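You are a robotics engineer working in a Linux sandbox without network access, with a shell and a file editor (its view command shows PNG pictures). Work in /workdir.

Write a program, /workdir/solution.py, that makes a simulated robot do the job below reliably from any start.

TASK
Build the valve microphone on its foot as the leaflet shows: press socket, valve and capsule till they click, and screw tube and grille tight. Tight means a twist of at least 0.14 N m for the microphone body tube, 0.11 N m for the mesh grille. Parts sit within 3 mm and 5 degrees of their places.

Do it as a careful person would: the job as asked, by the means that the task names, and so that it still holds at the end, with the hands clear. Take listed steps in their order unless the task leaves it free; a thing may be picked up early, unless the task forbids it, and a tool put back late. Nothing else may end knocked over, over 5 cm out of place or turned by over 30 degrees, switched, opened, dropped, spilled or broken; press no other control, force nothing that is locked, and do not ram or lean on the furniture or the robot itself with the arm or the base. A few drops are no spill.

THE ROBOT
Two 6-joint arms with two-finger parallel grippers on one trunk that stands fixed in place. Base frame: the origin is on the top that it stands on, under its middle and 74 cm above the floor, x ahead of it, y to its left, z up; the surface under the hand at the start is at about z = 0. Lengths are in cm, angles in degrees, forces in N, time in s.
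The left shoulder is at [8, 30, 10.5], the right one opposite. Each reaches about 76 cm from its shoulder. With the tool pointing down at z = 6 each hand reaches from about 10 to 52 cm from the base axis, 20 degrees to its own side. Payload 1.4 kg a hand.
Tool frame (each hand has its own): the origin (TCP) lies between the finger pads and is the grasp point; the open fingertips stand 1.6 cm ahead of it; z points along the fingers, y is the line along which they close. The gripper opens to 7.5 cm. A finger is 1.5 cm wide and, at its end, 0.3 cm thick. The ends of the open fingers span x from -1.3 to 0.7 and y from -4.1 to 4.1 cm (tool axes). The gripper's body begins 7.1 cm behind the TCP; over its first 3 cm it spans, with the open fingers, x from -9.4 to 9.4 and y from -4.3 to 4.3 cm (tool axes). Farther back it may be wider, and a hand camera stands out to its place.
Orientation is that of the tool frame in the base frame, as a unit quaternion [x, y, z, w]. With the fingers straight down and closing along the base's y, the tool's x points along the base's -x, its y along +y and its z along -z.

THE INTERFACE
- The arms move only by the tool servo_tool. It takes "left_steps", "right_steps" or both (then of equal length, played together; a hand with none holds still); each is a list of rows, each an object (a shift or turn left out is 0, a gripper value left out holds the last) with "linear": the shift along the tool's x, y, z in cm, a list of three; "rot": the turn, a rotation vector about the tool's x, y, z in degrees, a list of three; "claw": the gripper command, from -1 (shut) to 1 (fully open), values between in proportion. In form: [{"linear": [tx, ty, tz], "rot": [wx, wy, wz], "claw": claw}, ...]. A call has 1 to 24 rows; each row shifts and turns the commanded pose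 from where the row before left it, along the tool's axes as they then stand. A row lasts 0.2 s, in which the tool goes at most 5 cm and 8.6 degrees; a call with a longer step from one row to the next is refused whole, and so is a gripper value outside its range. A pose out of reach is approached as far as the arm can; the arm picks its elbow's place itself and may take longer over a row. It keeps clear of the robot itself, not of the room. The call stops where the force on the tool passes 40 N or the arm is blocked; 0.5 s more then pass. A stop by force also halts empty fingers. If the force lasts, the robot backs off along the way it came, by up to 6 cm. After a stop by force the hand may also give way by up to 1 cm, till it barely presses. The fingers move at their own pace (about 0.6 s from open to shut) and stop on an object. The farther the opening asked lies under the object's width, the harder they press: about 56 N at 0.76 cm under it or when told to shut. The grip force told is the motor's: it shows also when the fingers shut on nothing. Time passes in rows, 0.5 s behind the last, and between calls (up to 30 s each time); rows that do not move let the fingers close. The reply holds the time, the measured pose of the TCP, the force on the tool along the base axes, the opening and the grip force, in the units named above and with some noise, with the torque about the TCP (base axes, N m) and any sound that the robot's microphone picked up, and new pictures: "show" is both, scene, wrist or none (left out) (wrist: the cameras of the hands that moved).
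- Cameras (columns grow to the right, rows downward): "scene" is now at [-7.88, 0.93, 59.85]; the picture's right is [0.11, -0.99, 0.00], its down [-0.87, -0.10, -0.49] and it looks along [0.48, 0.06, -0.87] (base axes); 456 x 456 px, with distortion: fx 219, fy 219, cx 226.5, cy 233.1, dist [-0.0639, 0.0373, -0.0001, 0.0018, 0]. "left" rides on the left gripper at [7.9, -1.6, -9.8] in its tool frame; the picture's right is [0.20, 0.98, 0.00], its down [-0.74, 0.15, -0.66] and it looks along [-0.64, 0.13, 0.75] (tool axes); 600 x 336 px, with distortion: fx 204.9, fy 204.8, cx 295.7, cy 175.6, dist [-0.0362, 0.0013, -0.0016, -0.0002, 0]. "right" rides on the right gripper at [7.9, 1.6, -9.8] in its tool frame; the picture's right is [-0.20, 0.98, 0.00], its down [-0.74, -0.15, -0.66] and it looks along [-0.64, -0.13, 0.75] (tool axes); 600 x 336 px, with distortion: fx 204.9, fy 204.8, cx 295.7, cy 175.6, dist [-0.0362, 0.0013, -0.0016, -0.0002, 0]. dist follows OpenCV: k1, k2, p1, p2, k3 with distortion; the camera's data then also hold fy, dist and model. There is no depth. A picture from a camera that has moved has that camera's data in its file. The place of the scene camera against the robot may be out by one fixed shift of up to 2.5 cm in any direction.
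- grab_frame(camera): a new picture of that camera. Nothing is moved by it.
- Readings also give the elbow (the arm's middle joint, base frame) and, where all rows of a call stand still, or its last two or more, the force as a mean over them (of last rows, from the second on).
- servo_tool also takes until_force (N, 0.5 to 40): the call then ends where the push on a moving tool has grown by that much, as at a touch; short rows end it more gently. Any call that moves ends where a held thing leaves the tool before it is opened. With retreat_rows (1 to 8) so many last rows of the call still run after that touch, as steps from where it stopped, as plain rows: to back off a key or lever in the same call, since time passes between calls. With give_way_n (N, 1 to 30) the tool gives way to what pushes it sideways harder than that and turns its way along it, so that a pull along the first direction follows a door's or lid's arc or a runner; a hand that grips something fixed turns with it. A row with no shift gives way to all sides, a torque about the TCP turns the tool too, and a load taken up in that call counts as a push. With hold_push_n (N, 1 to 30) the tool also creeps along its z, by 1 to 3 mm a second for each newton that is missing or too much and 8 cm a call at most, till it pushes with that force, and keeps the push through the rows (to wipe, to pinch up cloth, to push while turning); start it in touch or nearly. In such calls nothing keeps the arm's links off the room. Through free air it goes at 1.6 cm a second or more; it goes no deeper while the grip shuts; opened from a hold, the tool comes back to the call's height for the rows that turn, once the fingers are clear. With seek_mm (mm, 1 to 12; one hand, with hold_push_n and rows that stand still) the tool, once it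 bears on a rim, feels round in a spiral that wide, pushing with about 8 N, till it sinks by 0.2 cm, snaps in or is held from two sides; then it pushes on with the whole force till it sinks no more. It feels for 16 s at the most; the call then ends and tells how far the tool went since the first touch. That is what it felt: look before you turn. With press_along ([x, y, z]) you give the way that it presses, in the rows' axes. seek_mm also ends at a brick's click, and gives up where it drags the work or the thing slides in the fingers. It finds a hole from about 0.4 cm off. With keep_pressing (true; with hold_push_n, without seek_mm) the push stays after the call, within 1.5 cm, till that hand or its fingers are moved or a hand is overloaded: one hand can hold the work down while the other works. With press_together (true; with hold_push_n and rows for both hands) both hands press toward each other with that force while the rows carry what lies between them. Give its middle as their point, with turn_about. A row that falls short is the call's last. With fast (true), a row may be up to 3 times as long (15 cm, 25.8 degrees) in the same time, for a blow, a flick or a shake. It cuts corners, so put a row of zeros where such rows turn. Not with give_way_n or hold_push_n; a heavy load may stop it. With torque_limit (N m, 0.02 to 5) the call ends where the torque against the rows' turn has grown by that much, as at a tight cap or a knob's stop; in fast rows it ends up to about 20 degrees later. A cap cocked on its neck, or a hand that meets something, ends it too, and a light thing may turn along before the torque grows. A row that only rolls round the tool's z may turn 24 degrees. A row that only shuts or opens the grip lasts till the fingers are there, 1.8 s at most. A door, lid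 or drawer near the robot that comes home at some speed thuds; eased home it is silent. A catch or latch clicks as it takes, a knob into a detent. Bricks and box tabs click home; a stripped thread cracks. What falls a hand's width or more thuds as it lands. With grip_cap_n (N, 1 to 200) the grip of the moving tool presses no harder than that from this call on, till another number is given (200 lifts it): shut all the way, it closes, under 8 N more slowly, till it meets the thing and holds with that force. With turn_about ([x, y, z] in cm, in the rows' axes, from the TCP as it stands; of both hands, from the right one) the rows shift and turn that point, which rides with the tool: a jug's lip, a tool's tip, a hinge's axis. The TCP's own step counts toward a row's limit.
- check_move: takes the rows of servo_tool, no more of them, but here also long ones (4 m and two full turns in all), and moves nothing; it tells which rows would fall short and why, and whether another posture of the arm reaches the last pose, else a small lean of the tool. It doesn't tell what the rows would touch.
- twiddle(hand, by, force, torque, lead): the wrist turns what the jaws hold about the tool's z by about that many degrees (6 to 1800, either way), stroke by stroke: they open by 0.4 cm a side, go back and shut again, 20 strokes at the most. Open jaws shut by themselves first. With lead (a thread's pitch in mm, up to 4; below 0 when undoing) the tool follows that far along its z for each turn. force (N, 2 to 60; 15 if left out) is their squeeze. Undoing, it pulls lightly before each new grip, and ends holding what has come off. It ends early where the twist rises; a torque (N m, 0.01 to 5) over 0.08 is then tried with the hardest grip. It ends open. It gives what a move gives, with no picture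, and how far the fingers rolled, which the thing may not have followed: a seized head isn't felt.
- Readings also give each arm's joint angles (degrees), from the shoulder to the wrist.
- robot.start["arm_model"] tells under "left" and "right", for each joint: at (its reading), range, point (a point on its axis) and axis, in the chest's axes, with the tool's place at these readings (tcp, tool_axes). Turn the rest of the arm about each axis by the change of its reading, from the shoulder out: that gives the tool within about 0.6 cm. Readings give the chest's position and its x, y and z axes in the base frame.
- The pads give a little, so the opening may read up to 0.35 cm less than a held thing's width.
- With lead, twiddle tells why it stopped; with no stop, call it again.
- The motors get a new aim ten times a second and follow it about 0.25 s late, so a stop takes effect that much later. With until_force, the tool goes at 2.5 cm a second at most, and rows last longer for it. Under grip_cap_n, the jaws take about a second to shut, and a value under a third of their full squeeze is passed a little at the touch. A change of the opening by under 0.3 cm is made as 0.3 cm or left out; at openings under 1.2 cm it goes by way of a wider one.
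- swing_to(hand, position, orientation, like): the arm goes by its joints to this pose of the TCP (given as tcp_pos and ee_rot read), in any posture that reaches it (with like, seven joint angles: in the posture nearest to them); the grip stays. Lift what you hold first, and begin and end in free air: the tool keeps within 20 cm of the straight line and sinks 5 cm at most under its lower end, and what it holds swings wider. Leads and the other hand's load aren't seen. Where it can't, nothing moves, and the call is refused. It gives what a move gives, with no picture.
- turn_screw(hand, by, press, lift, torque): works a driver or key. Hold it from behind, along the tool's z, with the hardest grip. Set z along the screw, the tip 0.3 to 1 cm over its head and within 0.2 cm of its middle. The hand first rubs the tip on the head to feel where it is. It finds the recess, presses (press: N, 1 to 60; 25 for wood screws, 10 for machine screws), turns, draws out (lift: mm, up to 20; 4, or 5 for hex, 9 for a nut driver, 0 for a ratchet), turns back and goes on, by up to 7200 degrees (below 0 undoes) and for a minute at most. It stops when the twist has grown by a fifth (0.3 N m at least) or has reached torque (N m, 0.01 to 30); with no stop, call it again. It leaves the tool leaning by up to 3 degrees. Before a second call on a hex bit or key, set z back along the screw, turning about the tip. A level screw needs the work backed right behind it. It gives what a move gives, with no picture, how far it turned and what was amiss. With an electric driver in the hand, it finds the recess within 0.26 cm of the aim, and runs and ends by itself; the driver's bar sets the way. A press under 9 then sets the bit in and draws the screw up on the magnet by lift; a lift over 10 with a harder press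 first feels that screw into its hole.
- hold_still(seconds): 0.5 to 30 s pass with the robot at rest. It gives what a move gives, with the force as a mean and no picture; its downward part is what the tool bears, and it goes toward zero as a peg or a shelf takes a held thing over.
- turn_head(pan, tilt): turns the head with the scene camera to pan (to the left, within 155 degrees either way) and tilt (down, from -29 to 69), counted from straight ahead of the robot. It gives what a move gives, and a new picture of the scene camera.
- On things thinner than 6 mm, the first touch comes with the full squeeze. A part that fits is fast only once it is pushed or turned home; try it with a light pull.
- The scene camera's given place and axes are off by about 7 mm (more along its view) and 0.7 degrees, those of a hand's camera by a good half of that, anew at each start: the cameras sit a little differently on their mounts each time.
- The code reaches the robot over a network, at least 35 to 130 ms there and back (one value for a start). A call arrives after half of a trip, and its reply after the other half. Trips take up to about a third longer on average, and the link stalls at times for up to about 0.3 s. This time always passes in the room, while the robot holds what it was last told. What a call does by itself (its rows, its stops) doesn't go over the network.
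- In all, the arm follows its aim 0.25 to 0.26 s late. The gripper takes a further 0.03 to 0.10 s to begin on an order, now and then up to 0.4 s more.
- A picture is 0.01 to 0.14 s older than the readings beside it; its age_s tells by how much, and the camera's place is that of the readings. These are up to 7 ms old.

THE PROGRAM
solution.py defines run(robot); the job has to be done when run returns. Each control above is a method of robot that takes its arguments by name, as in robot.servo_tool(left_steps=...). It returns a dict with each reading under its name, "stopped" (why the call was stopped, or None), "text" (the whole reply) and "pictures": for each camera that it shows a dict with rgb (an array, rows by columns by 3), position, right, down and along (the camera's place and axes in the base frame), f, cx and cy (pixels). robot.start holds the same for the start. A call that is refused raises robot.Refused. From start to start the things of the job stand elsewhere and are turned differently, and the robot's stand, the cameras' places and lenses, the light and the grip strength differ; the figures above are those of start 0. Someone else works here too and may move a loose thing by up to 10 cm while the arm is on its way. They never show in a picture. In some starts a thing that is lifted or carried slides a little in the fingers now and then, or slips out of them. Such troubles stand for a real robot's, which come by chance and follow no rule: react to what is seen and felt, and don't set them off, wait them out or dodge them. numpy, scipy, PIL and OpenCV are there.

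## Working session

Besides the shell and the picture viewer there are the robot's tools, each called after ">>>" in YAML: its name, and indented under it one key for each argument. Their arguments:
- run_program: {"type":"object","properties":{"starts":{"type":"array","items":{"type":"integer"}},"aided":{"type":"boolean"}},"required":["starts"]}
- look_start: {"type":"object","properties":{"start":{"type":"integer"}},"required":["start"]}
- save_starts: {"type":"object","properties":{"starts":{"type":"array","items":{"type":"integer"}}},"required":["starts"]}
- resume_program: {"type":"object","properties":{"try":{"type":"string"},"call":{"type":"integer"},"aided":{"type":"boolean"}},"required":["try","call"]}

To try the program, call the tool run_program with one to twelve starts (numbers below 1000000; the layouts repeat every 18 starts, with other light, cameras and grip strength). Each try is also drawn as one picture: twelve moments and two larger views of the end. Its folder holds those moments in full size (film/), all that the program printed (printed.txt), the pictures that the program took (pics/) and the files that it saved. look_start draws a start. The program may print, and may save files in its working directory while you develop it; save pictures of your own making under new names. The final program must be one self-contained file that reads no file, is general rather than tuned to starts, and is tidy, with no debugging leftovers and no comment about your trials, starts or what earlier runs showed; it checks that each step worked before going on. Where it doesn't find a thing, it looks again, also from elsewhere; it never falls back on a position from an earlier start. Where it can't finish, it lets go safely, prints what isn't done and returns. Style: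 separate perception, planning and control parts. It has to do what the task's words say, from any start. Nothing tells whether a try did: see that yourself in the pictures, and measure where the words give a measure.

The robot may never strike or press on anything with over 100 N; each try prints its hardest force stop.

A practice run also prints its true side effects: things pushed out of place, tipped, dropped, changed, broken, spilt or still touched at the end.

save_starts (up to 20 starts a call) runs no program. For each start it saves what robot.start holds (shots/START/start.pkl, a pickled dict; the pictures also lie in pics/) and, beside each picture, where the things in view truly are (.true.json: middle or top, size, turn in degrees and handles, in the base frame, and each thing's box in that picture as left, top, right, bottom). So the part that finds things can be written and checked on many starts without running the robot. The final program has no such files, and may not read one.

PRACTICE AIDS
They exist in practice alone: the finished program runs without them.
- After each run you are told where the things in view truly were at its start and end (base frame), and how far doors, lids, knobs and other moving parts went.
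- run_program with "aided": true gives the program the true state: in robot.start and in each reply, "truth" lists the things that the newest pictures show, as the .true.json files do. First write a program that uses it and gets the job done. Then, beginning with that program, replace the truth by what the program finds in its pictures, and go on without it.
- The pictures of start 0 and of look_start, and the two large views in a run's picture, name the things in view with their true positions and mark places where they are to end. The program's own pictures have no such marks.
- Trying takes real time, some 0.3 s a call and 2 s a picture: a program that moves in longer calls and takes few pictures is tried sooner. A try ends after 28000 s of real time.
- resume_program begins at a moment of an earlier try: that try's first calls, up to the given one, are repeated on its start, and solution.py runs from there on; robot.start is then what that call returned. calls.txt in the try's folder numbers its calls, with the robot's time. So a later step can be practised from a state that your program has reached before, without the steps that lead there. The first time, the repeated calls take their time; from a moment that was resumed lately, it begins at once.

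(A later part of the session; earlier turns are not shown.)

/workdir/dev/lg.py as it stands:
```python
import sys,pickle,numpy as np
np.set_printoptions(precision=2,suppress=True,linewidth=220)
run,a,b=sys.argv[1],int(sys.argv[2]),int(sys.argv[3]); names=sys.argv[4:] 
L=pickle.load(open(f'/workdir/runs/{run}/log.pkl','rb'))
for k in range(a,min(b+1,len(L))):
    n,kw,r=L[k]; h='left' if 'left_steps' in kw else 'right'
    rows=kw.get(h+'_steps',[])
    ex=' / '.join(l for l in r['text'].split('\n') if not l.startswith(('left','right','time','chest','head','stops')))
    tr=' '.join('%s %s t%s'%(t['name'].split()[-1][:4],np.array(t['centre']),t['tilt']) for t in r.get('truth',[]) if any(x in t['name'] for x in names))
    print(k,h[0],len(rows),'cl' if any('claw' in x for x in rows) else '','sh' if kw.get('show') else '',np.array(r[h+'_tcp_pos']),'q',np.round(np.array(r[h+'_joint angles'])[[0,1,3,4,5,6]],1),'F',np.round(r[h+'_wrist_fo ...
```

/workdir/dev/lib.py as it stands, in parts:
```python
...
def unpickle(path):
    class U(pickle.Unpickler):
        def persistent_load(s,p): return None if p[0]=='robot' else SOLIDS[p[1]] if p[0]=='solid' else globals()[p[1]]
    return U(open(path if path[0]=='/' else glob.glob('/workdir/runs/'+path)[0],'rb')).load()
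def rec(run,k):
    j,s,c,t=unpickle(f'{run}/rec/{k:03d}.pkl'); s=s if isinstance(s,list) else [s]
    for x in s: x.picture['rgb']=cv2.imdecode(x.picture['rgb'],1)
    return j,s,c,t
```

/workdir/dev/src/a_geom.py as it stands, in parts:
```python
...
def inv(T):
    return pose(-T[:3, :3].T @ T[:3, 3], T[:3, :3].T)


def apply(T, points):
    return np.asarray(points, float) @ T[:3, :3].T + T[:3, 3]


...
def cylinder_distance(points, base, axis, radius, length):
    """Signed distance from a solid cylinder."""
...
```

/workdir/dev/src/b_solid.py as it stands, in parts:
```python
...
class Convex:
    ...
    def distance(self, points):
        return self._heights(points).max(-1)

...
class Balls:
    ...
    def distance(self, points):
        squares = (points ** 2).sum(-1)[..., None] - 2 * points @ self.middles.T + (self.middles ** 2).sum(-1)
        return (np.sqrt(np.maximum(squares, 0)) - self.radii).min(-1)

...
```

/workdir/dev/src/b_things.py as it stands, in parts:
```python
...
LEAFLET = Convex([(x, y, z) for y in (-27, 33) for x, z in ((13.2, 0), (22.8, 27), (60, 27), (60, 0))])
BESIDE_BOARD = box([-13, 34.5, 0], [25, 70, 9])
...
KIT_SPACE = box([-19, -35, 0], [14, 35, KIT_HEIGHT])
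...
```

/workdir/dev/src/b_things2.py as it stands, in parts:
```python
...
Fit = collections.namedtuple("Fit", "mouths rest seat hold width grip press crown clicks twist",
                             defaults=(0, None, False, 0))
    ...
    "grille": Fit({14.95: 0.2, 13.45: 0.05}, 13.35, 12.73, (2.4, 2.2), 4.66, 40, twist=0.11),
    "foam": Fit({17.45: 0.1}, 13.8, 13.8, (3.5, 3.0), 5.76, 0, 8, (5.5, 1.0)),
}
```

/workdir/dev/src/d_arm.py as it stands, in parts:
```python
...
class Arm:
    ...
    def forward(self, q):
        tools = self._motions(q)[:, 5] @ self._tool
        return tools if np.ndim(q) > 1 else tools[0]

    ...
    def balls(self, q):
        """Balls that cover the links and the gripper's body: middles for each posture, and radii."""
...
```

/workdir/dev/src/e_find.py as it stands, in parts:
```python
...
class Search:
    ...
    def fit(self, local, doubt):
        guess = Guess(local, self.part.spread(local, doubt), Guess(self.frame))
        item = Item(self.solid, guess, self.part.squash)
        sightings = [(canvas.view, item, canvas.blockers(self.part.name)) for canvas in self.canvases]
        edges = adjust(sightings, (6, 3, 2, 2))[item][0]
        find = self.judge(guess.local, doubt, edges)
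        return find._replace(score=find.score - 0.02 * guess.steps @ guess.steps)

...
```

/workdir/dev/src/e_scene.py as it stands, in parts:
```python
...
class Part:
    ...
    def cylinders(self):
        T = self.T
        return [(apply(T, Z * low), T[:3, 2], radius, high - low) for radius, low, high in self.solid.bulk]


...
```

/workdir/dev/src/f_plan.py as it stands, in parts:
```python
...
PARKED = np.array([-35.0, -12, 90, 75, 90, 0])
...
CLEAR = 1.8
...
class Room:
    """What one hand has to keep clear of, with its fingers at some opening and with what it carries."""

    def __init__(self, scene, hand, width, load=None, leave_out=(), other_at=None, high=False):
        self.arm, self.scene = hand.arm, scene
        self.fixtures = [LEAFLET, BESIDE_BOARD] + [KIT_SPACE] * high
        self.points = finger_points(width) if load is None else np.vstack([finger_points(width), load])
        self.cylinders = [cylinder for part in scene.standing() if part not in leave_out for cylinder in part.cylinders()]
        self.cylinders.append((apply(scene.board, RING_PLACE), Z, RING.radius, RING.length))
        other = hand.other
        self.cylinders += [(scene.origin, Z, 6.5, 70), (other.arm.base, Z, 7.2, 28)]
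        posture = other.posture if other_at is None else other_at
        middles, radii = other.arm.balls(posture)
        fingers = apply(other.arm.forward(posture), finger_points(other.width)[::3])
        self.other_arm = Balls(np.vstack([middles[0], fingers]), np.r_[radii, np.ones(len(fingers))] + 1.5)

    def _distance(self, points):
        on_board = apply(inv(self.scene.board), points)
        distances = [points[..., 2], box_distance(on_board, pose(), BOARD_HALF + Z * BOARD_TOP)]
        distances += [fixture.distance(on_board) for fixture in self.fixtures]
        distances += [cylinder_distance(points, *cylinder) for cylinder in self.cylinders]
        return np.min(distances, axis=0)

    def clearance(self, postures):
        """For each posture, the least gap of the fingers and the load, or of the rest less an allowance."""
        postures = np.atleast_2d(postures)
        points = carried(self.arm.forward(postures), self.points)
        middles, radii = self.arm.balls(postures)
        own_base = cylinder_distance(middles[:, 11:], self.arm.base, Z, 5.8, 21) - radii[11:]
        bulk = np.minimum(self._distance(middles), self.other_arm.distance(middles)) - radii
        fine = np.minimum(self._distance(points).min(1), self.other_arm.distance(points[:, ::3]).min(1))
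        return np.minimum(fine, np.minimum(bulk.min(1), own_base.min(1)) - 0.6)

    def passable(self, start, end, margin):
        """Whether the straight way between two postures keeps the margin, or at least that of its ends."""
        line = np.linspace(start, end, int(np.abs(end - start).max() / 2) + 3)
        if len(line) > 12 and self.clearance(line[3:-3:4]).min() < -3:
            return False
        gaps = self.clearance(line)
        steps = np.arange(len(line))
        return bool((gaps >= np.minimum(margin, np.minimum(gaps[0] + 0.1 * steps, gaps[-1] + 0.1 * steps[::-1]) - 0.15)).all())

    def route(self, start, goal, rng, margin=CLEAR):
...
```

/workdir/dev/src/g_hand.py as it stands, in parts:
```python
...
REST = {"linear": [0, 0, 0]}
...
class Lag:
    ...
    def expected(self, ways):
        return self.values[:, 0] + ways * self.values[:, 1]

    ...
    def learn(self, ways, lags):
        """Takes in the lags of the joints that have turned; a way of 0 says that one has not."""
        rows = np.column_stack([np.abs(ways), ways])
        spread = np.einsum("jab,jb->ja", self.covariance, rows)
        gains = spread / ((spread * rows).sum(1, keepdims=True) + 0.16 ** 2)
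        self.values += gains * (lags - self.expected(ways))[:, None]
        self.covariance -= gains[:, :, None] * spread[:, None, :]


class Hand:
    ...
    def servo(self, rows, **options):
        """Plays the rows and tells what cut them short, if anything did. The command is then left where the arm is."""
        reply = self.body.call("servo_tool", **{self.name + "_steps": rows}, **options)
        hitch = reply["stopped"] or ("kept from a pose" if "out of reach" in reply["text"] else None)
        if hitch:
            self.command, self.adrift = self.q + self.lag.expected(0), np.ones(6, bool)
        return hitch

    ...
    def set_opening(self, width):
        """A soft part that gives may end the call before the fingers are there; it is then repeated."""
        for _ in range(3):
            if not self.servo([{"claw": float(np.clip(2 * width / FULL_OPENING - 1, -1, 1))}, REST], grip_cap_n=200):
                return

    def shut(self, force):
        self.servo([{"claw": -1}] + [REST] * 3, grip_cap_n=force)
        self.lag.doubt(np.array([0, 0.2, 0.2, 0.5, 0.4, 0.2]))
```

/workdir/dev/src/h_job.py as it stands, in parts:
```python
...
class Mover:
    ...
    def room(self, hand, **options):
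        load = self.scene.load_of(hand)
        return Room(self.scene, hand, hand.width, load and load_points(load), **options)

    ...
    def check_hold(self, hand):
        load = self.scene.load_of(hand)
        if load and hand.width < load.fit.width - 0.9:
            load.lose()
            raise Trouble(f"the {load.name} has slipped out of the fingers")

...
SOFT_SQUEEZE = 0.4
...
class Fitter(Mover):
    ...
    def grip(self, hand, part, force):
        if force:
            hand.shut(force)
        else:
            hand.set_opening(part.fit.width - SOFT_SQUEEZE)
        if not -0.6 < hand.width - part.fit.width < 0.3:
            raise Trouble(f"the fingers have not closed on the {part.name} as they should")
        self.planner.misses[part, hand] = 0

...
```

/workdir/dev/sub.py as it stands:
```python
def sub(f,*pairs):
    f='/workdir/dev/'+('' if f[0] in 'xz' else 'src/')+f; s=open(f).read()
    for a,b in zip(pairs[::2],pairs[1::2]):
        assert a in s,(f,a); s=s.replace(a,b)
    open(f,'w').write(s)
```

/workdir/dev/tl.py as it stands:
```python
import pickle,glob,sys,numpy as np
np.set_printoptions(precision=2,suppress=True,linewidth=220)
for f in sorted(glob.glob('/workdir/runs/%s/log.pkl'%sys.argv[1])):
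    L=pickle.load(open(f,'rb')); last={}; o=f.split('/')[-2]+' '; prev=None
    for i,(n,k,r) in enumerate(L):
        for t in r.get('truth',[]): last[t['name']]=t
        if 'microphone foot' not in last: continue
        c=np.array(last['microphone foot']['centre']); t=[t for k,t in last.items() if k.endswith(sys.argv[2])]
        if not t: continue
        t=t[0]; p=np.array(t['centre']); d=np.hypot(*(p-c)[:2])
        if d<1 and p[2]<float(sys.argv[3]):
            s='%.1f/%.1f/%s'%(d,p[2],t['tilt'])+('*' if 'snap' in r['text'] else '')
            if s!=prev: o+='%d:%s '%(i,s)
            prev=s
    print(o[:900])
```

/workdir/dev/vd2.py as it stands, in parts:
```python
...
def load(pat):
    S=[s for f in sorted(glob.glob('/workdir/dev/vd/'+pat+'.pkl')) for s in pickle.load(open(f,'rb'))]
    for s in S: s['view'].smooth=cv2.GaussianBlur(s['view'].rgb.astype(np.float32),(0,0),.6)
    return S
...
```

```bash
cd /workdir/dev && cp -r src old/src_034 && cat src/b_solid.py src/d_arm.py
```

```text
# ======================================================================================================
# Shapes
# ======================================================================================================


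class Solid:
    """A turned part. Its outline runs from the axis at the bottom, round the outside, to the axis at the top.

    A row holds a corner's radius and height, how plainly that corner shows as an edge, and the paint from there on.
    """

    def __init__(self, *outline, inside=None):
        self.inside = inside
        self.corners = np.array([row[:2] for row in outline], float)
        self.plain = np.array([row[2] for row in outline], float)
        self.paints = [row[3] for row in outline[:-1]]
        self.colours = sorted(set(self.paints) - {None})
        self.runs = np.diff(self.corners, axis=0)
        self.normals = unit(self.runs[:, ::-1] * [1, -1])
        self.sides = np.vstack([self.normals[:1], self.normals, self.normals[-1:]])
        self.radius, self.length = self.corners.max(0)
        self.bulk = []
        for (r0, low), (r1, high) in zip(self.corners, self.corners[1:]):
            if high > low and self.bulk and 0 <= self.bulk[-1][0] - max(r0, r1) < 0.3:
                self.bulk[-1][2] = high
            elif high > low:
                self.bulk.append([max(r0, r1), low, high])

    @staticmethod
    def _spun(flat, angles):
        return np.column_stack([flat[:, 0] * np.cos(angles), flat[:, 0] * np.sin(angles), flat[:, 1]])

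    def _counts(self, spacing):
        return np.ceil(2 * np.pi * self.corners[:, 0] / spacing).astype(int)

    def _along_outline(self, spacing):
        counts = np.ceil(norm(self.runs) / spacing).astype(int)
        index = np.repeat(np.arange(len(counts)), counts)
        share = np.concatenate([(np.arange(n) + 0.5) / n for n in counts])
        return index, self.corners[index] + share[:, None] * self.runs[index], (norm(self.runs) / counts)[index]

    def edges(self, eye, spacing):
        """Points, tangents and weights of the creases and outlines seen from the eye, in own axes."""
        index = np.repeat(np.arange(len(self.corners)), self._counts(spacing))
        angles = np.concatenate([np.arange(n) * 2 * np.pi / max(n, 1) for n in self._counts(spacing)])
        creases = self._spun(self.corners[index], angles)
        facing = [(self._spun(self.sides[index + k], angles) * (eye - creases)).sum(1) for k in (0, 1)]
        plain = np.where(facing[0] * facing[1] < 0, 1.0, self.plain[index])
        index, angles, creases, plain = (a[plain > 0] for a in (index, angles, creases, plain))
        crease_normals = self._spun(unit(self.sides[index] + self.sides[index + 1]), angles)
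        crease_tangents = np.column_stack([-np.sin(angles), np.cos(angles), 0 * angles])
        run, flat, lengths = self._along_outline(spacing)
        normal = self.normals[run]
        with np.errstate(divide="ignore", invalid="ignore"):
            cosine = ((flat - [0, eye[2]]) * normal).sum(1) / (normal[:, 0] * norm(eye[:2]))
        grazed = np.tile(np.flatnonzero((np.abs(cosine) < 1) & (normal[:, 0] > 0)), 2)
        turn = np.arctan2(eye[1], eye[0]) + np.arccos(cosine[grazed]) * np.repeat([1, -1], len(grazed) // 2)
        limbs, limb_normals = self._spun(flat[grazed], turn), self._spun(normal[grazed], turn)
        points, normals = np.vstack([creases, limbs]), np.vstack([crease_normals, limb_normals])
        tangents = np.vstack([crease_tangents, unit(np.cross(limb_normals, limbs - eye))])
        weights = np.r_[plain, lengths[grazed] / spacing]
        seen = ~self.hides(points + 0.02 * normals, eye)
        found = points[seen], tangents[seen], weights[seen]
        if self.inside:
            return tuple(np.concatenate(pair) for pair in zip(found, self.inside.edges(eye, 1.5 * spacing)))
        return found

    def cast(self, origins, directions):
        """How far along each ray the surface is first met, and on which run of the outline."""
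        across, up = self.normals.T
        p, d = origins[..., None], directions[..., None]
        level = (self.corners[:-1] * self.normals).sum(1) - up * p[..., 2, :]
        a = across ** 2 * (d[..., 0, :] ** 2 + d[..., 1, :] ** 2) - (up * d[..., 2, :]) ** 2
        b = across ** 2 * (p[..., 0, :] * d[..., 0, :] + p[..., 1, :] * d[..., 1, :]) + up * d[..., 2, :] * level
        c = across ** 2 * (p[..., 0, :] ** 2 + p[..., 1, :] ** 2) - level ** 2
        square = b * b - a * c
        a = np.where(np.abs(a) < 1e-12, 1e-12, a)
        nearest = np.full(square.shape, np.inf)
        for sign in (1, -1):
            t = (-b + sign * np.sqrt(np.maximum(square, 0))) / a
            r = np.hypot(p[..., 0, :] + t * d[..., 0, :], p[..., 1, :] + t * d[..., 1, :]) - self.corners[:-1, 0]
            z = p[..., 2, :] + t * d[..., 2, :] - self.corners[:-1, 1]
            share = (r * self.runs[:, 0] + z * self.runs[:, 1]) / (self.runs ** 2).sum(1)
            met = (t > 0) & (share >= 0) & (share <= 1) & (np.abs(r * across + z * up) < 1e-3)
            nearest = np.where(met, np.minimum(nearest, t), nearest)
        return nearest.min(-1), nearest.argmin(-1)

    def hides(self, points, eye):
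        """Which of the points this solid hides from the eye, all in its own axes."""
        towards, middle = unit(eye - points), Z * self.length / 2
        near = norm(np.cross(middle - points, towards)) < np.hypot(self.radius, self.length / 2)
        hidden = np.zeros(len(points), bool)
        hidden[near] = self.cast(points[near], towards[near])[0] < norm(eye - points[near])
        return hidden

    def skin(self, spacing):
        """Points spread over the surface: the points, their normals, their runs and the area that each stands for."""
        run, flat, lengths = self._along_outline(spacing)
        counts = np.ceil(2 * np.pi * flat[:, 0] / spacing).astype(int)
        index = np.repeat(np.arange(len(run)), counts)
        angles = np.concatenate([(np.arange(n) + k % 2 / 2) * 2 * np.pi / n for k, n in enumerate(counts)])
        areas = (2 * np.pi * flat[:, 0] * lengths / counts)[index]
        return self._spun(flat[index], angles), self._spun(self.normals[run[index]], angles), run[index], areas

    def closed(self):
        """The painted outside alone, its open ends covered."""
        rows = [(*corner, 0, paint) for corner, paint in zip(self.corners, self.paints) if paint]
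        last = self.corners[self.paints.index(rows[0][3]) + len(rows)]
        rows = [(0, rows[0][1], 0, rows[0][3])] * bool(rows[0][0]) + rows + [(*last, 0, rows[-1][3])] * bool(last[0])
        return Solid(*rows, (0, last[1], 0, None))


class Convex:
    """The convex hull of some points."""

    def __init__(self, points):
        self.planes = np.unique(ConvexHull(points).equations.round(6), axis=0)

    def _heights(self, points):
        return points @ self.planes[:, :3].T + self.planes[:, 3]

    def distance(self, points):
        return self._heights(points).max(-1)

    def hides(self, points, eye, margin=0.12):
        start, end = self._heights(eye) - margin, self._heights(points) - margin
        crossing = start / np.where(start == end, 1e-9, start - end)
        enter = np.where(start > 0, np.where(end < 0, crossing, np.inf), 0).max(-1)
        return enter < np.where((start <= 0) & (end > 0), crossing, 1).min(-1)


class Balls:
    def __init__(self, middles, radii):
        self.middles, self.radii = middles, radii

    def distance(self, points):
        squares = (points ** 2).sum(-1)[..., None] - 2 * points @ self.middles.T + (self.middles ** 2).sum(-1)
        return (np.sqrt(np.maximum(squares, 0)) - self.radii).min(-1)

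    def hides(self, points, eye):
        middles = self.middles - eye
        reach = np.clip(unit(points - eye) @ middles.T, 0, norm(points - eye)[:, None])
        gaps = (middles ** 2).sum(1) - 2 * reach * (unit(points - eye) @ middles.T) + reach ** 2
        return (gaps < self.radii ** 2).any(1)


def box(low, high):
    return Convex(np.array(list(itertools.product(*zip(low, high))), float))
# ======================================================================================================
# Planning: the arms' reach
# ======================================================================================================

MIDDLE_POSTURE = np.array([0.0, 0, 105, 60, 90, 0])
BACKLASH = np.array([0.19, 0.04, 0.02, 0.05, 0.1, 0.11])


class Arm:
    """One arm's joints and links. Its errors (joint zeros, joint gains, base pose, tool pose) are learnt from looks."""

    def __init__(self, model, chest):
        self.real = [i for i, axis in enumerate(model["axis"]) if norm(axis) > 0.5]
        self.home = np.array(model["at"])[self.real]
        self.limits = np.array(model["range"])[self.real]
        self.limits[1:5] = self.limits[1:5].clip([[-26], [-180], [-180], [15]], [[180], [144], [180], [165]])
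        self.points = np.array(model["point"])[self.real] + chest
        self.axes = unit(np.array(model["axis"])[self.real])
        self.tool = pose(np.array(model["tcp"]) + chest, nearest_rotation(np.array(model["tool_axes"]).T))
        self.side = np.sign(self.points[0, 1])
        self.base = self.points[0] * [1, 1, 0]
        self._cross = np.array([cross_matrix(axis) for axis in self.axes])
        shoulder, elbow, wrist, knuckle = self.points[1:5]
        outward = unit(wrist - elbow)
        links = [(1, shoulder + s * (elbow - shoulder), 4.5) for s in np.linspace(0.5, 1, 4)]
        links += [(2, elbow + s * (wrist - elbow) + 2.5 * (1 - s) * np.cross(outward, Y), 5.5 - 1.5 * s)
                  for s in np.linspace(0, 1, 7)]
        links += [(3, (wrist + knuckle) / 2 + [2, 0, 0], 3.2), (3, knuckle + [1.5, 0, 0], 3.5)]
        self._links = [np.array(column) for column in zip(*links)]
        self.set_errors(np.zeros(24))
        root = np.diag(np.r_[0.4, 0.4, 0.4, 2.8, 1.8, 2.8, [0.002] * 6, [0.4] * 3, [0.55] * 3, [0.1] * 3, [0.3] * 3])
        root[12:15, :6] = -self.jacobians(self.home)[1][0, :3] @ root[:6, :6]
        self.covariance = root @ root.T

    def set_errors(self, errors):
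        self.errors = errors
        self._base_error = nudged(pose(self.base), errors[12:18]) @ pose(-self.base)
        self._tool = self.tool @ nudged(np.eye(4), errors[18:])

    def error_twists(self, q):
        """The tool's twist for a unit of each error."""
        tools, J = self.jacobians(q)
        base = np.eye(6)
        base[:3, 3:] = -np.radians(cross_matrix(tools[0, :3, 3] - self.base))
        return np.hstack([J[0], J[0] * (q - MIDDLE_POSTURE), base, np.kron(np.eye(2), tools[0, :3, :3])])

    def _motions(self, q):
        """For each posture and joint, the motion of what follows that joint from the home posture."""
        q = np.atleast_2d(q)
        angles = np.radians(q + self.errors[:6] + self.errors[6:12] * (q - MIDDLE_POSTURE) - self.home)[..., None, None]
        R = np.eye(3) + np.sin(angles) * self._cross + (1 - np.cos(angles)) * (self._cross @ self._cross)
        T = np.tile(np.eye(4), (len(R), 6, 1, 1))
        T[..., :3, :3] = R
        T[..., :3, 3] = self.points - np.einsum("njab,jb->nja", R, self.points)
        T[:, 0] = self._base_error @ T[:, 0]
        for joint in range(1, 6):
            T[:, joint] = T[:, joint - 1] @ T[:, joint]
        return T

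    def forward(self, q):
        tools = self._motions(q)[:, 5] @ self._tool
        return tools if np.ndim(q) > 1 else tools[0]

    def jacobians(self, q):
        """The tool's poses and their twists for a degree of each joint."""
        T = self._motions(q)
        tools = T[:, 5] @ self._tool
        axes = np.einsum("njab,jb->nja", T[..., :3, :3], self.axes)
        points = np.einsum("njab,jb->nja", T[..., :3, :3], self.points) + T[..., :3, 3]
        linear = np.radians(np.cross(axes, tools[:, None, :3, 3] - points))
        return tools, np.concatenate([linear, axes], -1).transpose(0, 2, 1)

    def inverse(self, targets, seed=None):
        """Postures for a stack of tool poses, and the least room to a joint limit (negative if out of reach)."""
        targets = np.asarray(targets).reshape(-1, 4, 4)
        q = np.array(np.broadcast_to(self._seed(targets) if seed is None else seed, (len(targets), 6)))
        scale, misses = np.array([1, 1, 1, 0.25, 0.25, 0.25]), np.ones(len(q))
        for _ in range(30):
            busy = np.flatnonzero(misses > 1e-3)
            if not len(busy):
                break
            tools, J = self.jacobians(q[busy])
            turn = rotvec(targets[busy, :3, :3] @ tools[:, :3, :3].transpose(0, 2, 1))
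            error = np.hstack([targets[busy, :3, 3] - tools[:, :3, 3], turn]) * scale
            misses[busy] = np.abs(error).max(1)
            J = J * scale[:, None]
            Jt = J.transpose(0, 2, 1)
            step = np.linalg.solve(Jt @ J + 2e-4 * np.eye(6), Jt @ error[..., None])[..., 0]
            q[busy] += step * np.minimum(1, 25 / np.abs(step).max(1, keepdims=True).clip(1e-9))
            q[:, 5] = (q[:, 5] + 180) % 360 - 180
            q[:, :5] = q[:, :5].clip(self.limits[:5, 0] - 12, self.limits[:5, 1] + 12)
        return q, np.where(misses < 0.02, self.room(q), -90.0)

    def _seed(self, targets):
        q = np.tile([0.0, 10, 95, 60, 90, 0], (len(targets), 1))
        wrists = targets[:, :3, 3] - 4.4 * targets[:, :3, 0] - 16 * targets[:, :3, 2] - self.base
        q[:, 0] = np.degrees(np.arctan2(wrists[:, 1], wrists[:, 0])) * self.axes[0, 2]
        return q

    def room(self, q):
        return np.minimum(q - self.limits[:, 0], self.limits[:, 1] - q).min(-1)

    def balls(self, q):
        """Balls that cover the links and the gripper's body: middles for each posture, and radii."""
        joints, middles, radii = self._links
        T = self._motions(q)
        links = np.einsum("nkab,kb->nka", T[:, joints, :3, :3], middles) + T[..., :3, 3][:, joints]
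        body = np.vstack([HAND_BALLS, CAMERA_BALL * [1, self.side, 1, 1]])
        return np.concatenate([links, carried(T[:, 5] @ self._tool, body[:, :3])], 1), np.r_[radii, body[:, 3]]


def finger_points(width):
    finger = FINGER_POINTS + [0, width / 2, 0]
    return np.vstack([finger, finger * [1, -1, 1]])
```

```bash
cd /workdir/dev && export OMP_NUM_THREADS=1 && cat > lagv.py <<'E'
from lib import *
V=[]
for f in glob.glob('/workdir/runs/034_*/ck_*.pkl'):
    j=unpickle(f)
    for h in j.hands: V.append(h.lag.values)
V=np.array(V); print(len(V))
for k in (0,1): print(np.percentile(V[:,:,k],[0,1,5,50,95,99,100],axis=0))
E
python lagv.py; grep -n "" ../runs/034_start78/steps.txt | sed -n '/insert tube/,/screw tube/p' | cut -c1-220 | head -60
```

```text
456
[[-0.91 -1.03 -8.95 -1.95 -8.37 -1.3 ]
 [-0.77 -0.75 -2.06 -1.34 -5.23 -0.87]
 [-0.47 -0.53 -1.06 -0.69 -0.61 -0.3 ]
 [ 0.04 -0.01 -0.19 -0.02  0.04  0.1 ]
 [ 0.6   2.53  0.9   4.98  0.73  1.51]
 [ 1.12 13.49 13.47 29.95  2.24  3.76]
 [ 1.98 15.28 27.47 48.86  3.59  4.59]]
[[0.28 0.5  0.6  0.41 0.46 0.44]
 [0.28 0.68 0.67 0.48 0.47 0.45]
 [0.3  0.72 0.68 0.51 0.48 0.5 ]
 [0.36 0.87 0.78 0.63 0.6  0.6 ]
 [0.42 1.07 0.93 0.87 0.79 0.72]
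 [0.43 1.13 1.04 0.97 0.82 0.78]
 [0.44 1.14 1.05 1.03 0.87 0.78]]
132: 235  494.4 > insert tube
133: 235  494.4 > watch tube
134: 237  502.4 < watch  err [ 0.08 -0.04  0.  ] tilt 1/1 on foot [ 0.59 13.31  0.59] cpu 1
135: 237  502.4 > line_up tube
136: 238  503.2   look 45 lr foo .75/.51|tub* -.97/.70|cap .72/.68 tub err [ 0.07 -0.01 -0.04] tilt 1/1 1s
137: 240  506.5   look 46 lr foo .70/.52|tub* -.54/.69|cap .69/.68 tub err [0.04 0.07 0.03] tilt 1/0 1s
138: 240  506.5 < line_up  err [0.04 0.07 0.03] tilt 1/0 on foot [ 0.12 12.06  0.48] cpu 2
139: 241  508.8 > line_up tube
140: 242  509.6   look 47 lr foo .74/.52|tub* -.43/.72|cap .70/.68 tub err [ 0.05  0.05 -0.07] tilt 2/2 1s
141: 244  513.7   look 48 lr foo .75/.52|tub* -.12/.72|cap .72/.69 tub err [0.08 0.01 0.01] tilt 0/1 1s
142: 244  513.7 < line_up  err [0.08 0.01 0.01] tilt 0/1 on foot [0.04 7.32 0.12] cpu 2
143: 245  516.1 > line_up tube
144: 246  516.9   look 49 lr foo .74/.46|tub* -.20/.70|cap .68/.69 tub err [ 0.    0.05 -0.03] tilt 1/1 1s
145: 256  533.6   look 50 lr foo .74/.41|tub* -.03/.69|cap .69/.69 tub err [-0.01  0.   -0.01] tilt 0/0 1s
146: 265  548.6   look 51 lr foo .76/.42|tub* -.08/.72|cap .71/.69 tub err [ 0.07 -0.04 -0.04] tilt 1/1 1s
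147: 265  548.6 < line_up  err [ 0.07 -0.04 -0.04] tilt 1/1 on foot [0.1  4.57 0.67] cpu 3
148: 268  553.0   look 52 lr foo .80/.43|tub* -.11/.71|cap .69/.70 tub err [ 0.03 -0.03 -0.06] tilt 0/0 1s
149: 268  553.0 > let_go tube
150: 271  558.9   look 53 lr foo .75/.43|tub .45/.68|gri .55/.59|cap .40/.61 tub err [ 0.04 -0.03 -0.05] tilt 0/0 1s
151: 271  558.9 < let_go  err [ 0.04 -0.03 -0.05] tilt 0/0 on foot [0.03 3.75 0.26] cpu 1
152: 271  558.9 < insert  err [ 0.04 -0.03 -0.05] tilt 0/0 on foot [0.03 3.75 0.26] cpu 10
153: 271  558.9 > screw tube
```

```bash
cd /workdir/dev && export OMP_NUM_THREADS=1 && cat > lagv.py <<'E'
from lib import *
for d in sorted(glob.glob('/workdir/runs/'+sys.argv[1])):
    out=[]
    for f in sorted(glob.glob(d+'/rec/*.pkl')):
        j=unpickle(f)[0]
        for h in j.hands:
            if np.abs(h.lag.values[:,0]).max()>2: out.append('%s%s:%d=%.0f'%(f[-7:-4],h.name[0],np.abs(h.lag.values[:,0]).argmax(),np.abs(h.lag.values[:,0]).max()))
    print(d[-7:],' '.join(out[:30]),len(out))
E
python lagv.py '034_*'; python lg.py 034_start78 268 277
```

```text
start73  0
start74  0
start75 053r:3=2 054r:3=2 055r:3=2 056r:3=2 4
start78  0
start81 109r:3=2 110r:3=2 111r:3=4 112r:3=4 113r:3=4 114r:3=5 115r:3=5 116r:3=5 117r:3=6 118r:3=7 119r:3=7 120r:3=7 121r:3=7 122r:3=7 123r:3=7 124r:3=7 125r:3=7 126r:3=8 127r:3=8 128r:3=9 129r:3=13 130r:3=13 131r:3=13 132r:3=14 133r:3=15 134r:2=10 135r:2=11 136r:2=11 137r:2=10 138r:2=10 105
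start82  0
start85  0
start86  0
start88 045r:3=2 046r:3=2 2
start89  0
268 l 1  sh [30.88  1.1  10.8 ] q [ 69.9   2.7 127.1   6.1 152.2  38.7] F [-0. -0. -1.] w 4.62 40.9  
269 l 2 cl  [30.9   1.08 10.82] q [ 69.8   2.7 127.1   6.  152.2  38.7] F [ 0. -1. -1.] w 6.01 0.1  
270 l 10   [26.63  1.11  9.05] q [ 73.7   3.4 121.   30.2 145.9  57.4] F [-0.  5. -2.] w 6.01 0.1  
271 l 1  sh [26.62  1.11  9.04] q [ 73.7   3.4 121.   30.3 145.9  57.5] F [ 1.  5. -0.] w 6.01 0.0  
272 l 11   [26.56  1.03 15.05] q [ 73.7   0.3 110.1  44.3 145.5  57.5] F [ 0.  1. -2.] w 6.01 0.1  
273 l 24   [28.74 43.99 23.7 ] q [-30.6 -11.4  90.1  74.1  92.3   2.5] F [ 1. -1. -2.] w 6.01 0.0  
274 l 3   [27.48 44.96 24.17] q [-35.  -12.2  89.5  75.3  89.8   0.2] F [ 0. -0. -3.] w 6.01 0.1  
275 r 2 cl  [ 38.31 -15.23  21.13] q [ 14.1 -23.3 124.9  21.7  55.  -59.7] F [0. 0. 1.] w 6.66 0.1  
276 r 17   [31.87 -2.65 15.2 ] q [ 48.4  22.5  70.3  80.4  80.9 -61. ] F [-3. -4. -4.] w 6.66 0.0  
277 r 1  sh [31.85 -2.69 15.2 ] q [ 48.4  22.5  70.3  80.5  81.  -61. ] F [-4. -4. -3.] w 6.66 0.1  
```

```bash
cd /workdir/dev && export OMP_NUM_THREADS=1 && cat > t78.py <<'E'
from lib import *
j,s,c,t=rec('034_start78',53); h=j.hands[0]; sc=j.scene
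a=np.array([73.7,0.3,110.1,44.3,145.5,57.5]); room=Room(sc,h,6.01,high=True)
print('foot',sc.foot.T[:3,3], room.passable(a,PARKED,CLEAR))
tube=sc.parts['tube']
for q in np.linspace(a,PARKED,40)[:14]:
    T=h.arm.forward(q); P=apply(T,room.points); m,r=h.arm.balls(q)
    d=np.min([cylinder_distance(P,*cy) for cy in tube.cylinders()],0); db=np.min([cylinder_distance(m[0],*cy)-r for cy in tube.cylinders()],0)
    print(q,T[:3,3],'%.2f'%room.clearance(q)[0],'fing %.2f'%d.min(),room.points[d.argmin()],'ball %.2f'%db.min(),db.argmin())
E
python t78.py; python tl.py '034_start78' foot 30 | tail -12; grep -n "cylinder_distance" -A12 src/a_geom.py | head -30
```

```text
foot [30.7   1.49  1.16] True
[ 73.7   0.3 110.1  44.3 145.5  57.5] [25.78  1.3  15.04] -1.94 fing 2.03 [-0.5  3.   1.6] ball 9.45 23
[ 70.91  -0.02 109.58  45.09 144.08  56.03] [26.9   2.32 15.18] -1.55 fing 0.71 [-0.5 -3.   1.6] ball 8.51 23
[ 68.13  -0.33 109.07  45.87 142.65  54.55] [27.96  3.39 15.33] -1.14 fing -0.45 [ 0.7 -3.   1.6] ball 7.58 22
[ 65.34  -0.65 108.55  46.66 141.23  53.08] [28.97  4.49 15.48] -0.73 fing -0.52 [ 0.7 -3.3  1.6] ball 6.70 22
[ 62.55  -0.96 108.04  47.45 139.81  51.6 ] [29.92  5.64 15.65] -0.42 fing -0.42 [ 0.7 -3.3  1.6] ball 6.06 22
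[ 59.76  -1.28 107.52  48.24 138.38  50.13] [30.81  6.82 15.81] -0.11 fing -0.11 [ 0.7 -3.5  0. ] ball 5.68 22
[ 56.98  -1.59 107.01  49.02 136.96  48.65] [31.64  8.04 15.99] 0.56 fing 0.99 [ 0.7  -3.75 -1.2 ] ball 5.58 22
[ 54.19  -1.91 106.49  49.81 135.54  47.18] [32.4   9.28 16.17] 1.00 fing 1.99 [ 0.7  -4.15 -2.2 ] ball 5.73 22
[ 51.4   -2.22 105.98  50.6  134.12  45.71] [33.11 10.55 16.35] 1.45 fing 3.02 [ 0.7  -4.55 -3.2 ] ball 6.11 22
[ 48.62  -2.54 105.46  51.38 132.69  44.23] [33.75 11.84 16.54] 1.90 fing 4.04 [ 0.7  -5.11 -4.4 ] ball 6.69 22
[ 45.83  -2.85 104.95  52.17 131.27  42.76] [34.32 13.15 16.74] 2.36 fing 5.13 [ 0.7  -5.11 -4.4 ] ball 7.45 22
[ 43.04  -3.17 104.43  52.96 129.85  41.28] [34.84 14.47 16.94] 2.82 fing 6.23 [ 0.7  -5.46 -5.4 ] ball 7.82 33
[ 40.25  -3.48 103.92  53.75 128.42  39.81] [35.28 15.81 17.15] 3.19 fing 7.45 [ 0.7  -5.46 -5.4 ] ball 8.35 33
[ 37.47  -3.8  103.4   54.53 127.    38.33] [35.67 17.15 17.37] 3.38 fing 8.75 [ 0.7  -5.46 -5.4 ] ball 9.03 33
034_start78 0:0.0/3.2/0 124:0.0/3.2/0* 125:0.0/3.2/0 205:0.0/3.2/0* 206:0.0/3.2/0 568:0.0/3.2/0* 569:0.0/3.2/0 
107:def cylinder_distance(points, base, axis, radius, length):
108-    """Signed distance from a solid cylinder."""
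109-    offset = points - base
110-    height = offset @ axis
111-    radial = np.sqrt(np.maximum((offset * offset).sum(-1) - height * height, 0)) - radius
112-    axial = np.abs(height - length / 2) - length / 2
113-    return np.hypot(np.maximum(radial, 0), np.maximum(axial, 0)) + np.minimum(np.maximum(radial, axial), 0)
114-
115-
116-def box_distance(points, T, half):
117-    outside = np.abs((points - T[:3, 3]) @ T[:3, :3]) - half
118-    return norm(np.maximum(outside, 0)) + np.minimum(outside.max(-1), 0)
119-
```

```bash
cd /workdir/dev && export OMP_NUM_THREADS=1 && cat > e1.py <<'E'
from sub import sub
sub('f_plan.py',
'''    """What one hand has to keep clear of, with its fingers at some opening and with what it carries."""
''','''    """What one hand has to keep clear of, with its fingers at some opening and with what it carries.

    To stay high, it also keeps out of the whole space in which parts may stand.
    """
''',
'''        self.arm, self.scene = hand.arm, scene
        self.fixtures = [LEAFLET, BESIDE_BOARD] + [KIT_SPACE] * high
''','''        self.arm, self.scene, self.high = hand.arm, scene, high
''',
'''for fixture in self.fixtures]''','''for fixture in (LEAFLET, BESIDE_BOARD)]''',
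'''    def clearance(self, postures):
        """For each posture, the least gap of the fingers and the load, or of the rest less an allowance."""
''','''    def _gaps(self, postures):
        """For each posture, the least gap to the things, and that to the kit's space if the hand is to stay high.

        All but the fingers and the load are given an allowance.
        """
''',
'''        return np.minimum(fine, np.minimum(bulk.min(1), own_base.min(1)) - 0.6)
''','''        gaps = [np.minimum(fine, np.minimum(bulk.min(1), own_base.min(1)) - 0.6)]
        if self.high:
            fine, bulk = (KIT_SPACE.distance(apply(inv(self.scene.board), some)) for some in (points, middles))
            gaps.append(np.minimum(fine.min(1), (bulk - radii).min(1) - 0.6))
        return np.column_stack(gaps)

    def clearance(self, postures):
        return self._gaps(postures).min(1)
''',
'''        gaps = self.clearance(line)
        steps = np.arange(len(line))
        return bool((gaps >= np.minimum(margin, np.minimum(gaps[0] + 0.1 * steps, gaps[-1] + 0.1 * steps[::-1]) - 0.15)).all())
''','''        gaps, growth = self._gaps(line), 0.1 * np.arange(len(line))[:, None] - 0.15
        return bool((gaps >= np.minimum(gaps[0] + growth, gaps[-1] + growth[::-1]).clip(None, margin)).all())
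''')
sub('g_hand.py',
'''        self.values += gains * (lags - self.expected(ways))[:, None]
''','''        self.values += gains * (lags - self.expected(ways)).clip(-1.2, 1.2)[:, None]
        self.values = self.values.clip([-2.2, 0.1], [2.2, 1.4])
''')
sub('h_job.py',
'''        if load and hand.width < load.fit.width - 0.9:''','''        if load and load.fit.grip and hand.width < load.fit.width - 0.9:''',
'''        if force:
            hand.shut(force)
        else:
            hand.set_opening(part.fit.width - SOFT_SQUEEZE)
        if not -0.6 < hand.width - part.fit.width < 0.3:
''','''        if force:
            hand.shut(force)
        else:
            hand.set_opening(part.fit.width - SOFT_SQUEEZE)
            hand.wait()
        if not -0.6 < hand.width - part.fit.width < 0.3:
''')
sub('g_hand.py',
'''    def shut(self, force):''','''    def wait(self):
        self.servo([REST] * 5)

    def shut(self, force):''')
sub('b_things2.py','''Fit({17.45: 0.1}, 13.8''','''Fit({17.45: 0.2, 16.95: 0.1}, 13.8''')
E
python e1.py; python t78.py | head -3; python lg.py 034_start85 $(grep -n "" ../runs/034_start85/steps.txt | grep "TROUBLE foam" | head -1 | awk '{print $2-3, $2+3}'); sed -n '/take foam/,$p' ../runs/034_start82/steps.txt | cut -c1-200 | head -40
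```

```text
foot [30.7   1.49  1.16] False
[ 73.7   0.3 110.1  44.3 145.5  57.5] [25.78  1.3  15.04] -1.94 fing 2.03 [-0.5  3.   1.6] ball 9.45 23
[ 70.91  -0.02 109.58  45.09 144.08  56.03] [26.9   2.32 15.18] -1.55 fing 0.71 [-0.5 -3.   1.6] ball 8.51 23
822 l 2   [ 20.17 -10.56   5.43] q [ 70.5  18.5 101.8  29.3  89.6   1.4] F [-1.  5. -1.] w 7.47 0.0  
823 l 2   [ 20.17 -10.57   5.43] q [ 70.5  18.5 101.7  29.3  89.6   1.4] F [-2.  5. -1.] w 7.47 0.0  
824 l 2   [ 20.17 -10.57   5.44] q [ 70.5  18.5 101.7  29.3  89.6   1.4] F [-1.  5. -0.] w 7.47 0.1  
825 l 2 cl  [ 20.19 -10.55   5.38] q [ 70.5  18.7 101.5  29.5  89.7   1.2] F [-2.  5. -1.] w 4.64 14.3  
826 l 3   [ 20.22 -10.53   5.39] q [ 70.4  18.7 101.5  29.6  89.7   1.2] F [0. 2. 1.] w 5.38 1.3  
827 l 2 cl  [ 20.19 -10.53   5.39] q [ 70.5  18.7 101.5  29.6  89.7   1.2] F [-0.  0.  1.] w 6.77 0.1  
828 l 10   [18.77 -6.33  7.43] q [ 70.3   8.5 109.4  32.3  89.6   1.1] F [ 0. -5.  0.] w 6.77 0.1  
 803 1320.5 > take foam
 803 1320.5 > close_in foam right score -0.4 pitch 40 open 7.5
 810 1340.8   look 98 r foo .65/.47|foa .17/.79 foa err [ 0.06  0.01 -0.09] tilt 1/0 0s
 812 1343.1   look 99 r foo .81/.49|foa .50/.79 foa err [ 0.05  0.01 -0.09] tilt 1/0 0s
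 814 1346.1   look 100 r foo .80/.46|foa .69/.76 foa err [ 0.05 -0.01 -0.1 ] tilt 1/0 0s
 819 1351.4   look 101 r foo .81/.44|foa .42/.68 foa err [ 0.04 -0.02 -0.07] tilt 1/0 0s
 819 1351.4 < close_in  err [ 0.04 -0.02 -0.07] tilt 1/0 on foot [13.79 -0.21  0.86] cpu 2
 824 1357.5   look 102 r foo .77/.43|foa* -.04/.73 foa err [ 0.01  0.02 -0.04] tilt 0/0 0s
 824 1357.5 < take  err [ 0.01  0.02 -0.04] tilt 0/0 on foot [13.85  2.21  0.49] cpu 2
 824 1357.5 > carry foam
 827 1366.7 < carry  err [ 0.08  0.1  -0.11] tilt 0/0 on foot [ 0.14 19.38  0.63] cpu 0
 827 1366.7 > insert foam
 827 1366.7 > watch foam
 828 1370.3 < watch  err [-0.01  0.09 -0.11] tilt 0/0 on foot [ 0.15 19.38  0.6 ] cpu 0
 828 1370.3 > line_up foam
 829 1371.0   look 103 rl foo .98/.57|foa* .63/.70 foa err [-0.01 -0.01  0.01] tilt 0/0 1s
 835 1378.6   look 104 rl foo .98/.57|foa* .63/.69 foa err [-0.01  0.02 -0.01] tilt 0/0 1s
 835 1378.6 < line_up  err [-0.01  0.02 -0.01] tilt 0/0 on foot [ 0.13 17.67  0.36] cpu 2
 838 1384.1   bear 0.50 3N [ 0.53 15.86  1.62] 
 840 1386.4   look 105 rl foo .98/.59|foa* .58/.29 foa err [ 0.02 -0.02 -0.02] tilt 9/9 2s
 840 1386.4 TROUBLE foam the foam has not gone in
 840 1386.4 > insert foam
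 840 1386.4 > watch foam
 840 1386.4 < watch  err [ 0.02 -0.02 -0.02] tilt 9/9 on foot [ 0.26 16.    9.03] cpu 0
 840 1386.4 > line_up foam
 841 1388.8   look 106 rl foo .97/.57|foa* .53/.65 foa err [ 0.02 -0.02 -0.01] tilt 9/9 1s
 852 1405.8   look 107 rl foo .97/.58|foa* .50/.66 foa err [ 0.01 -0.02 -0.03] tilt 1/1 1s
 852 1405.8 < line_up  err [ 0.01 -0.02 -0.03] tilt 1/1 on foot [ 0.11 17.95  0.94] cpu 2
 855 1411.0   bear 0.33 3N [ 0.28 13.6   0.47] 
 857 1413.2   look 108 rl foo .97/.57|foa* .64/.65 foa err [ 0.01 -0.05  0.05] tilt 1/0 1s
 857 1413.2 > let_go foam
 860 1418.4   look 109 rl foo .98/.58|foa .96/.73 foa err [ 0.02 -0.05  0.04] tilt 0/0 1s
 860 1418.4 < let_go  err [ 0.02 -0.05  0.04] tilt 0/0 on foot [ 0.17 13.72  0.48] cpu 1
 860 1418.4 < insert  err [ 0.02 -0.05  0.04] tilt 0/0 on foot [ 0.17 13.72  0.48] cpu 3
```

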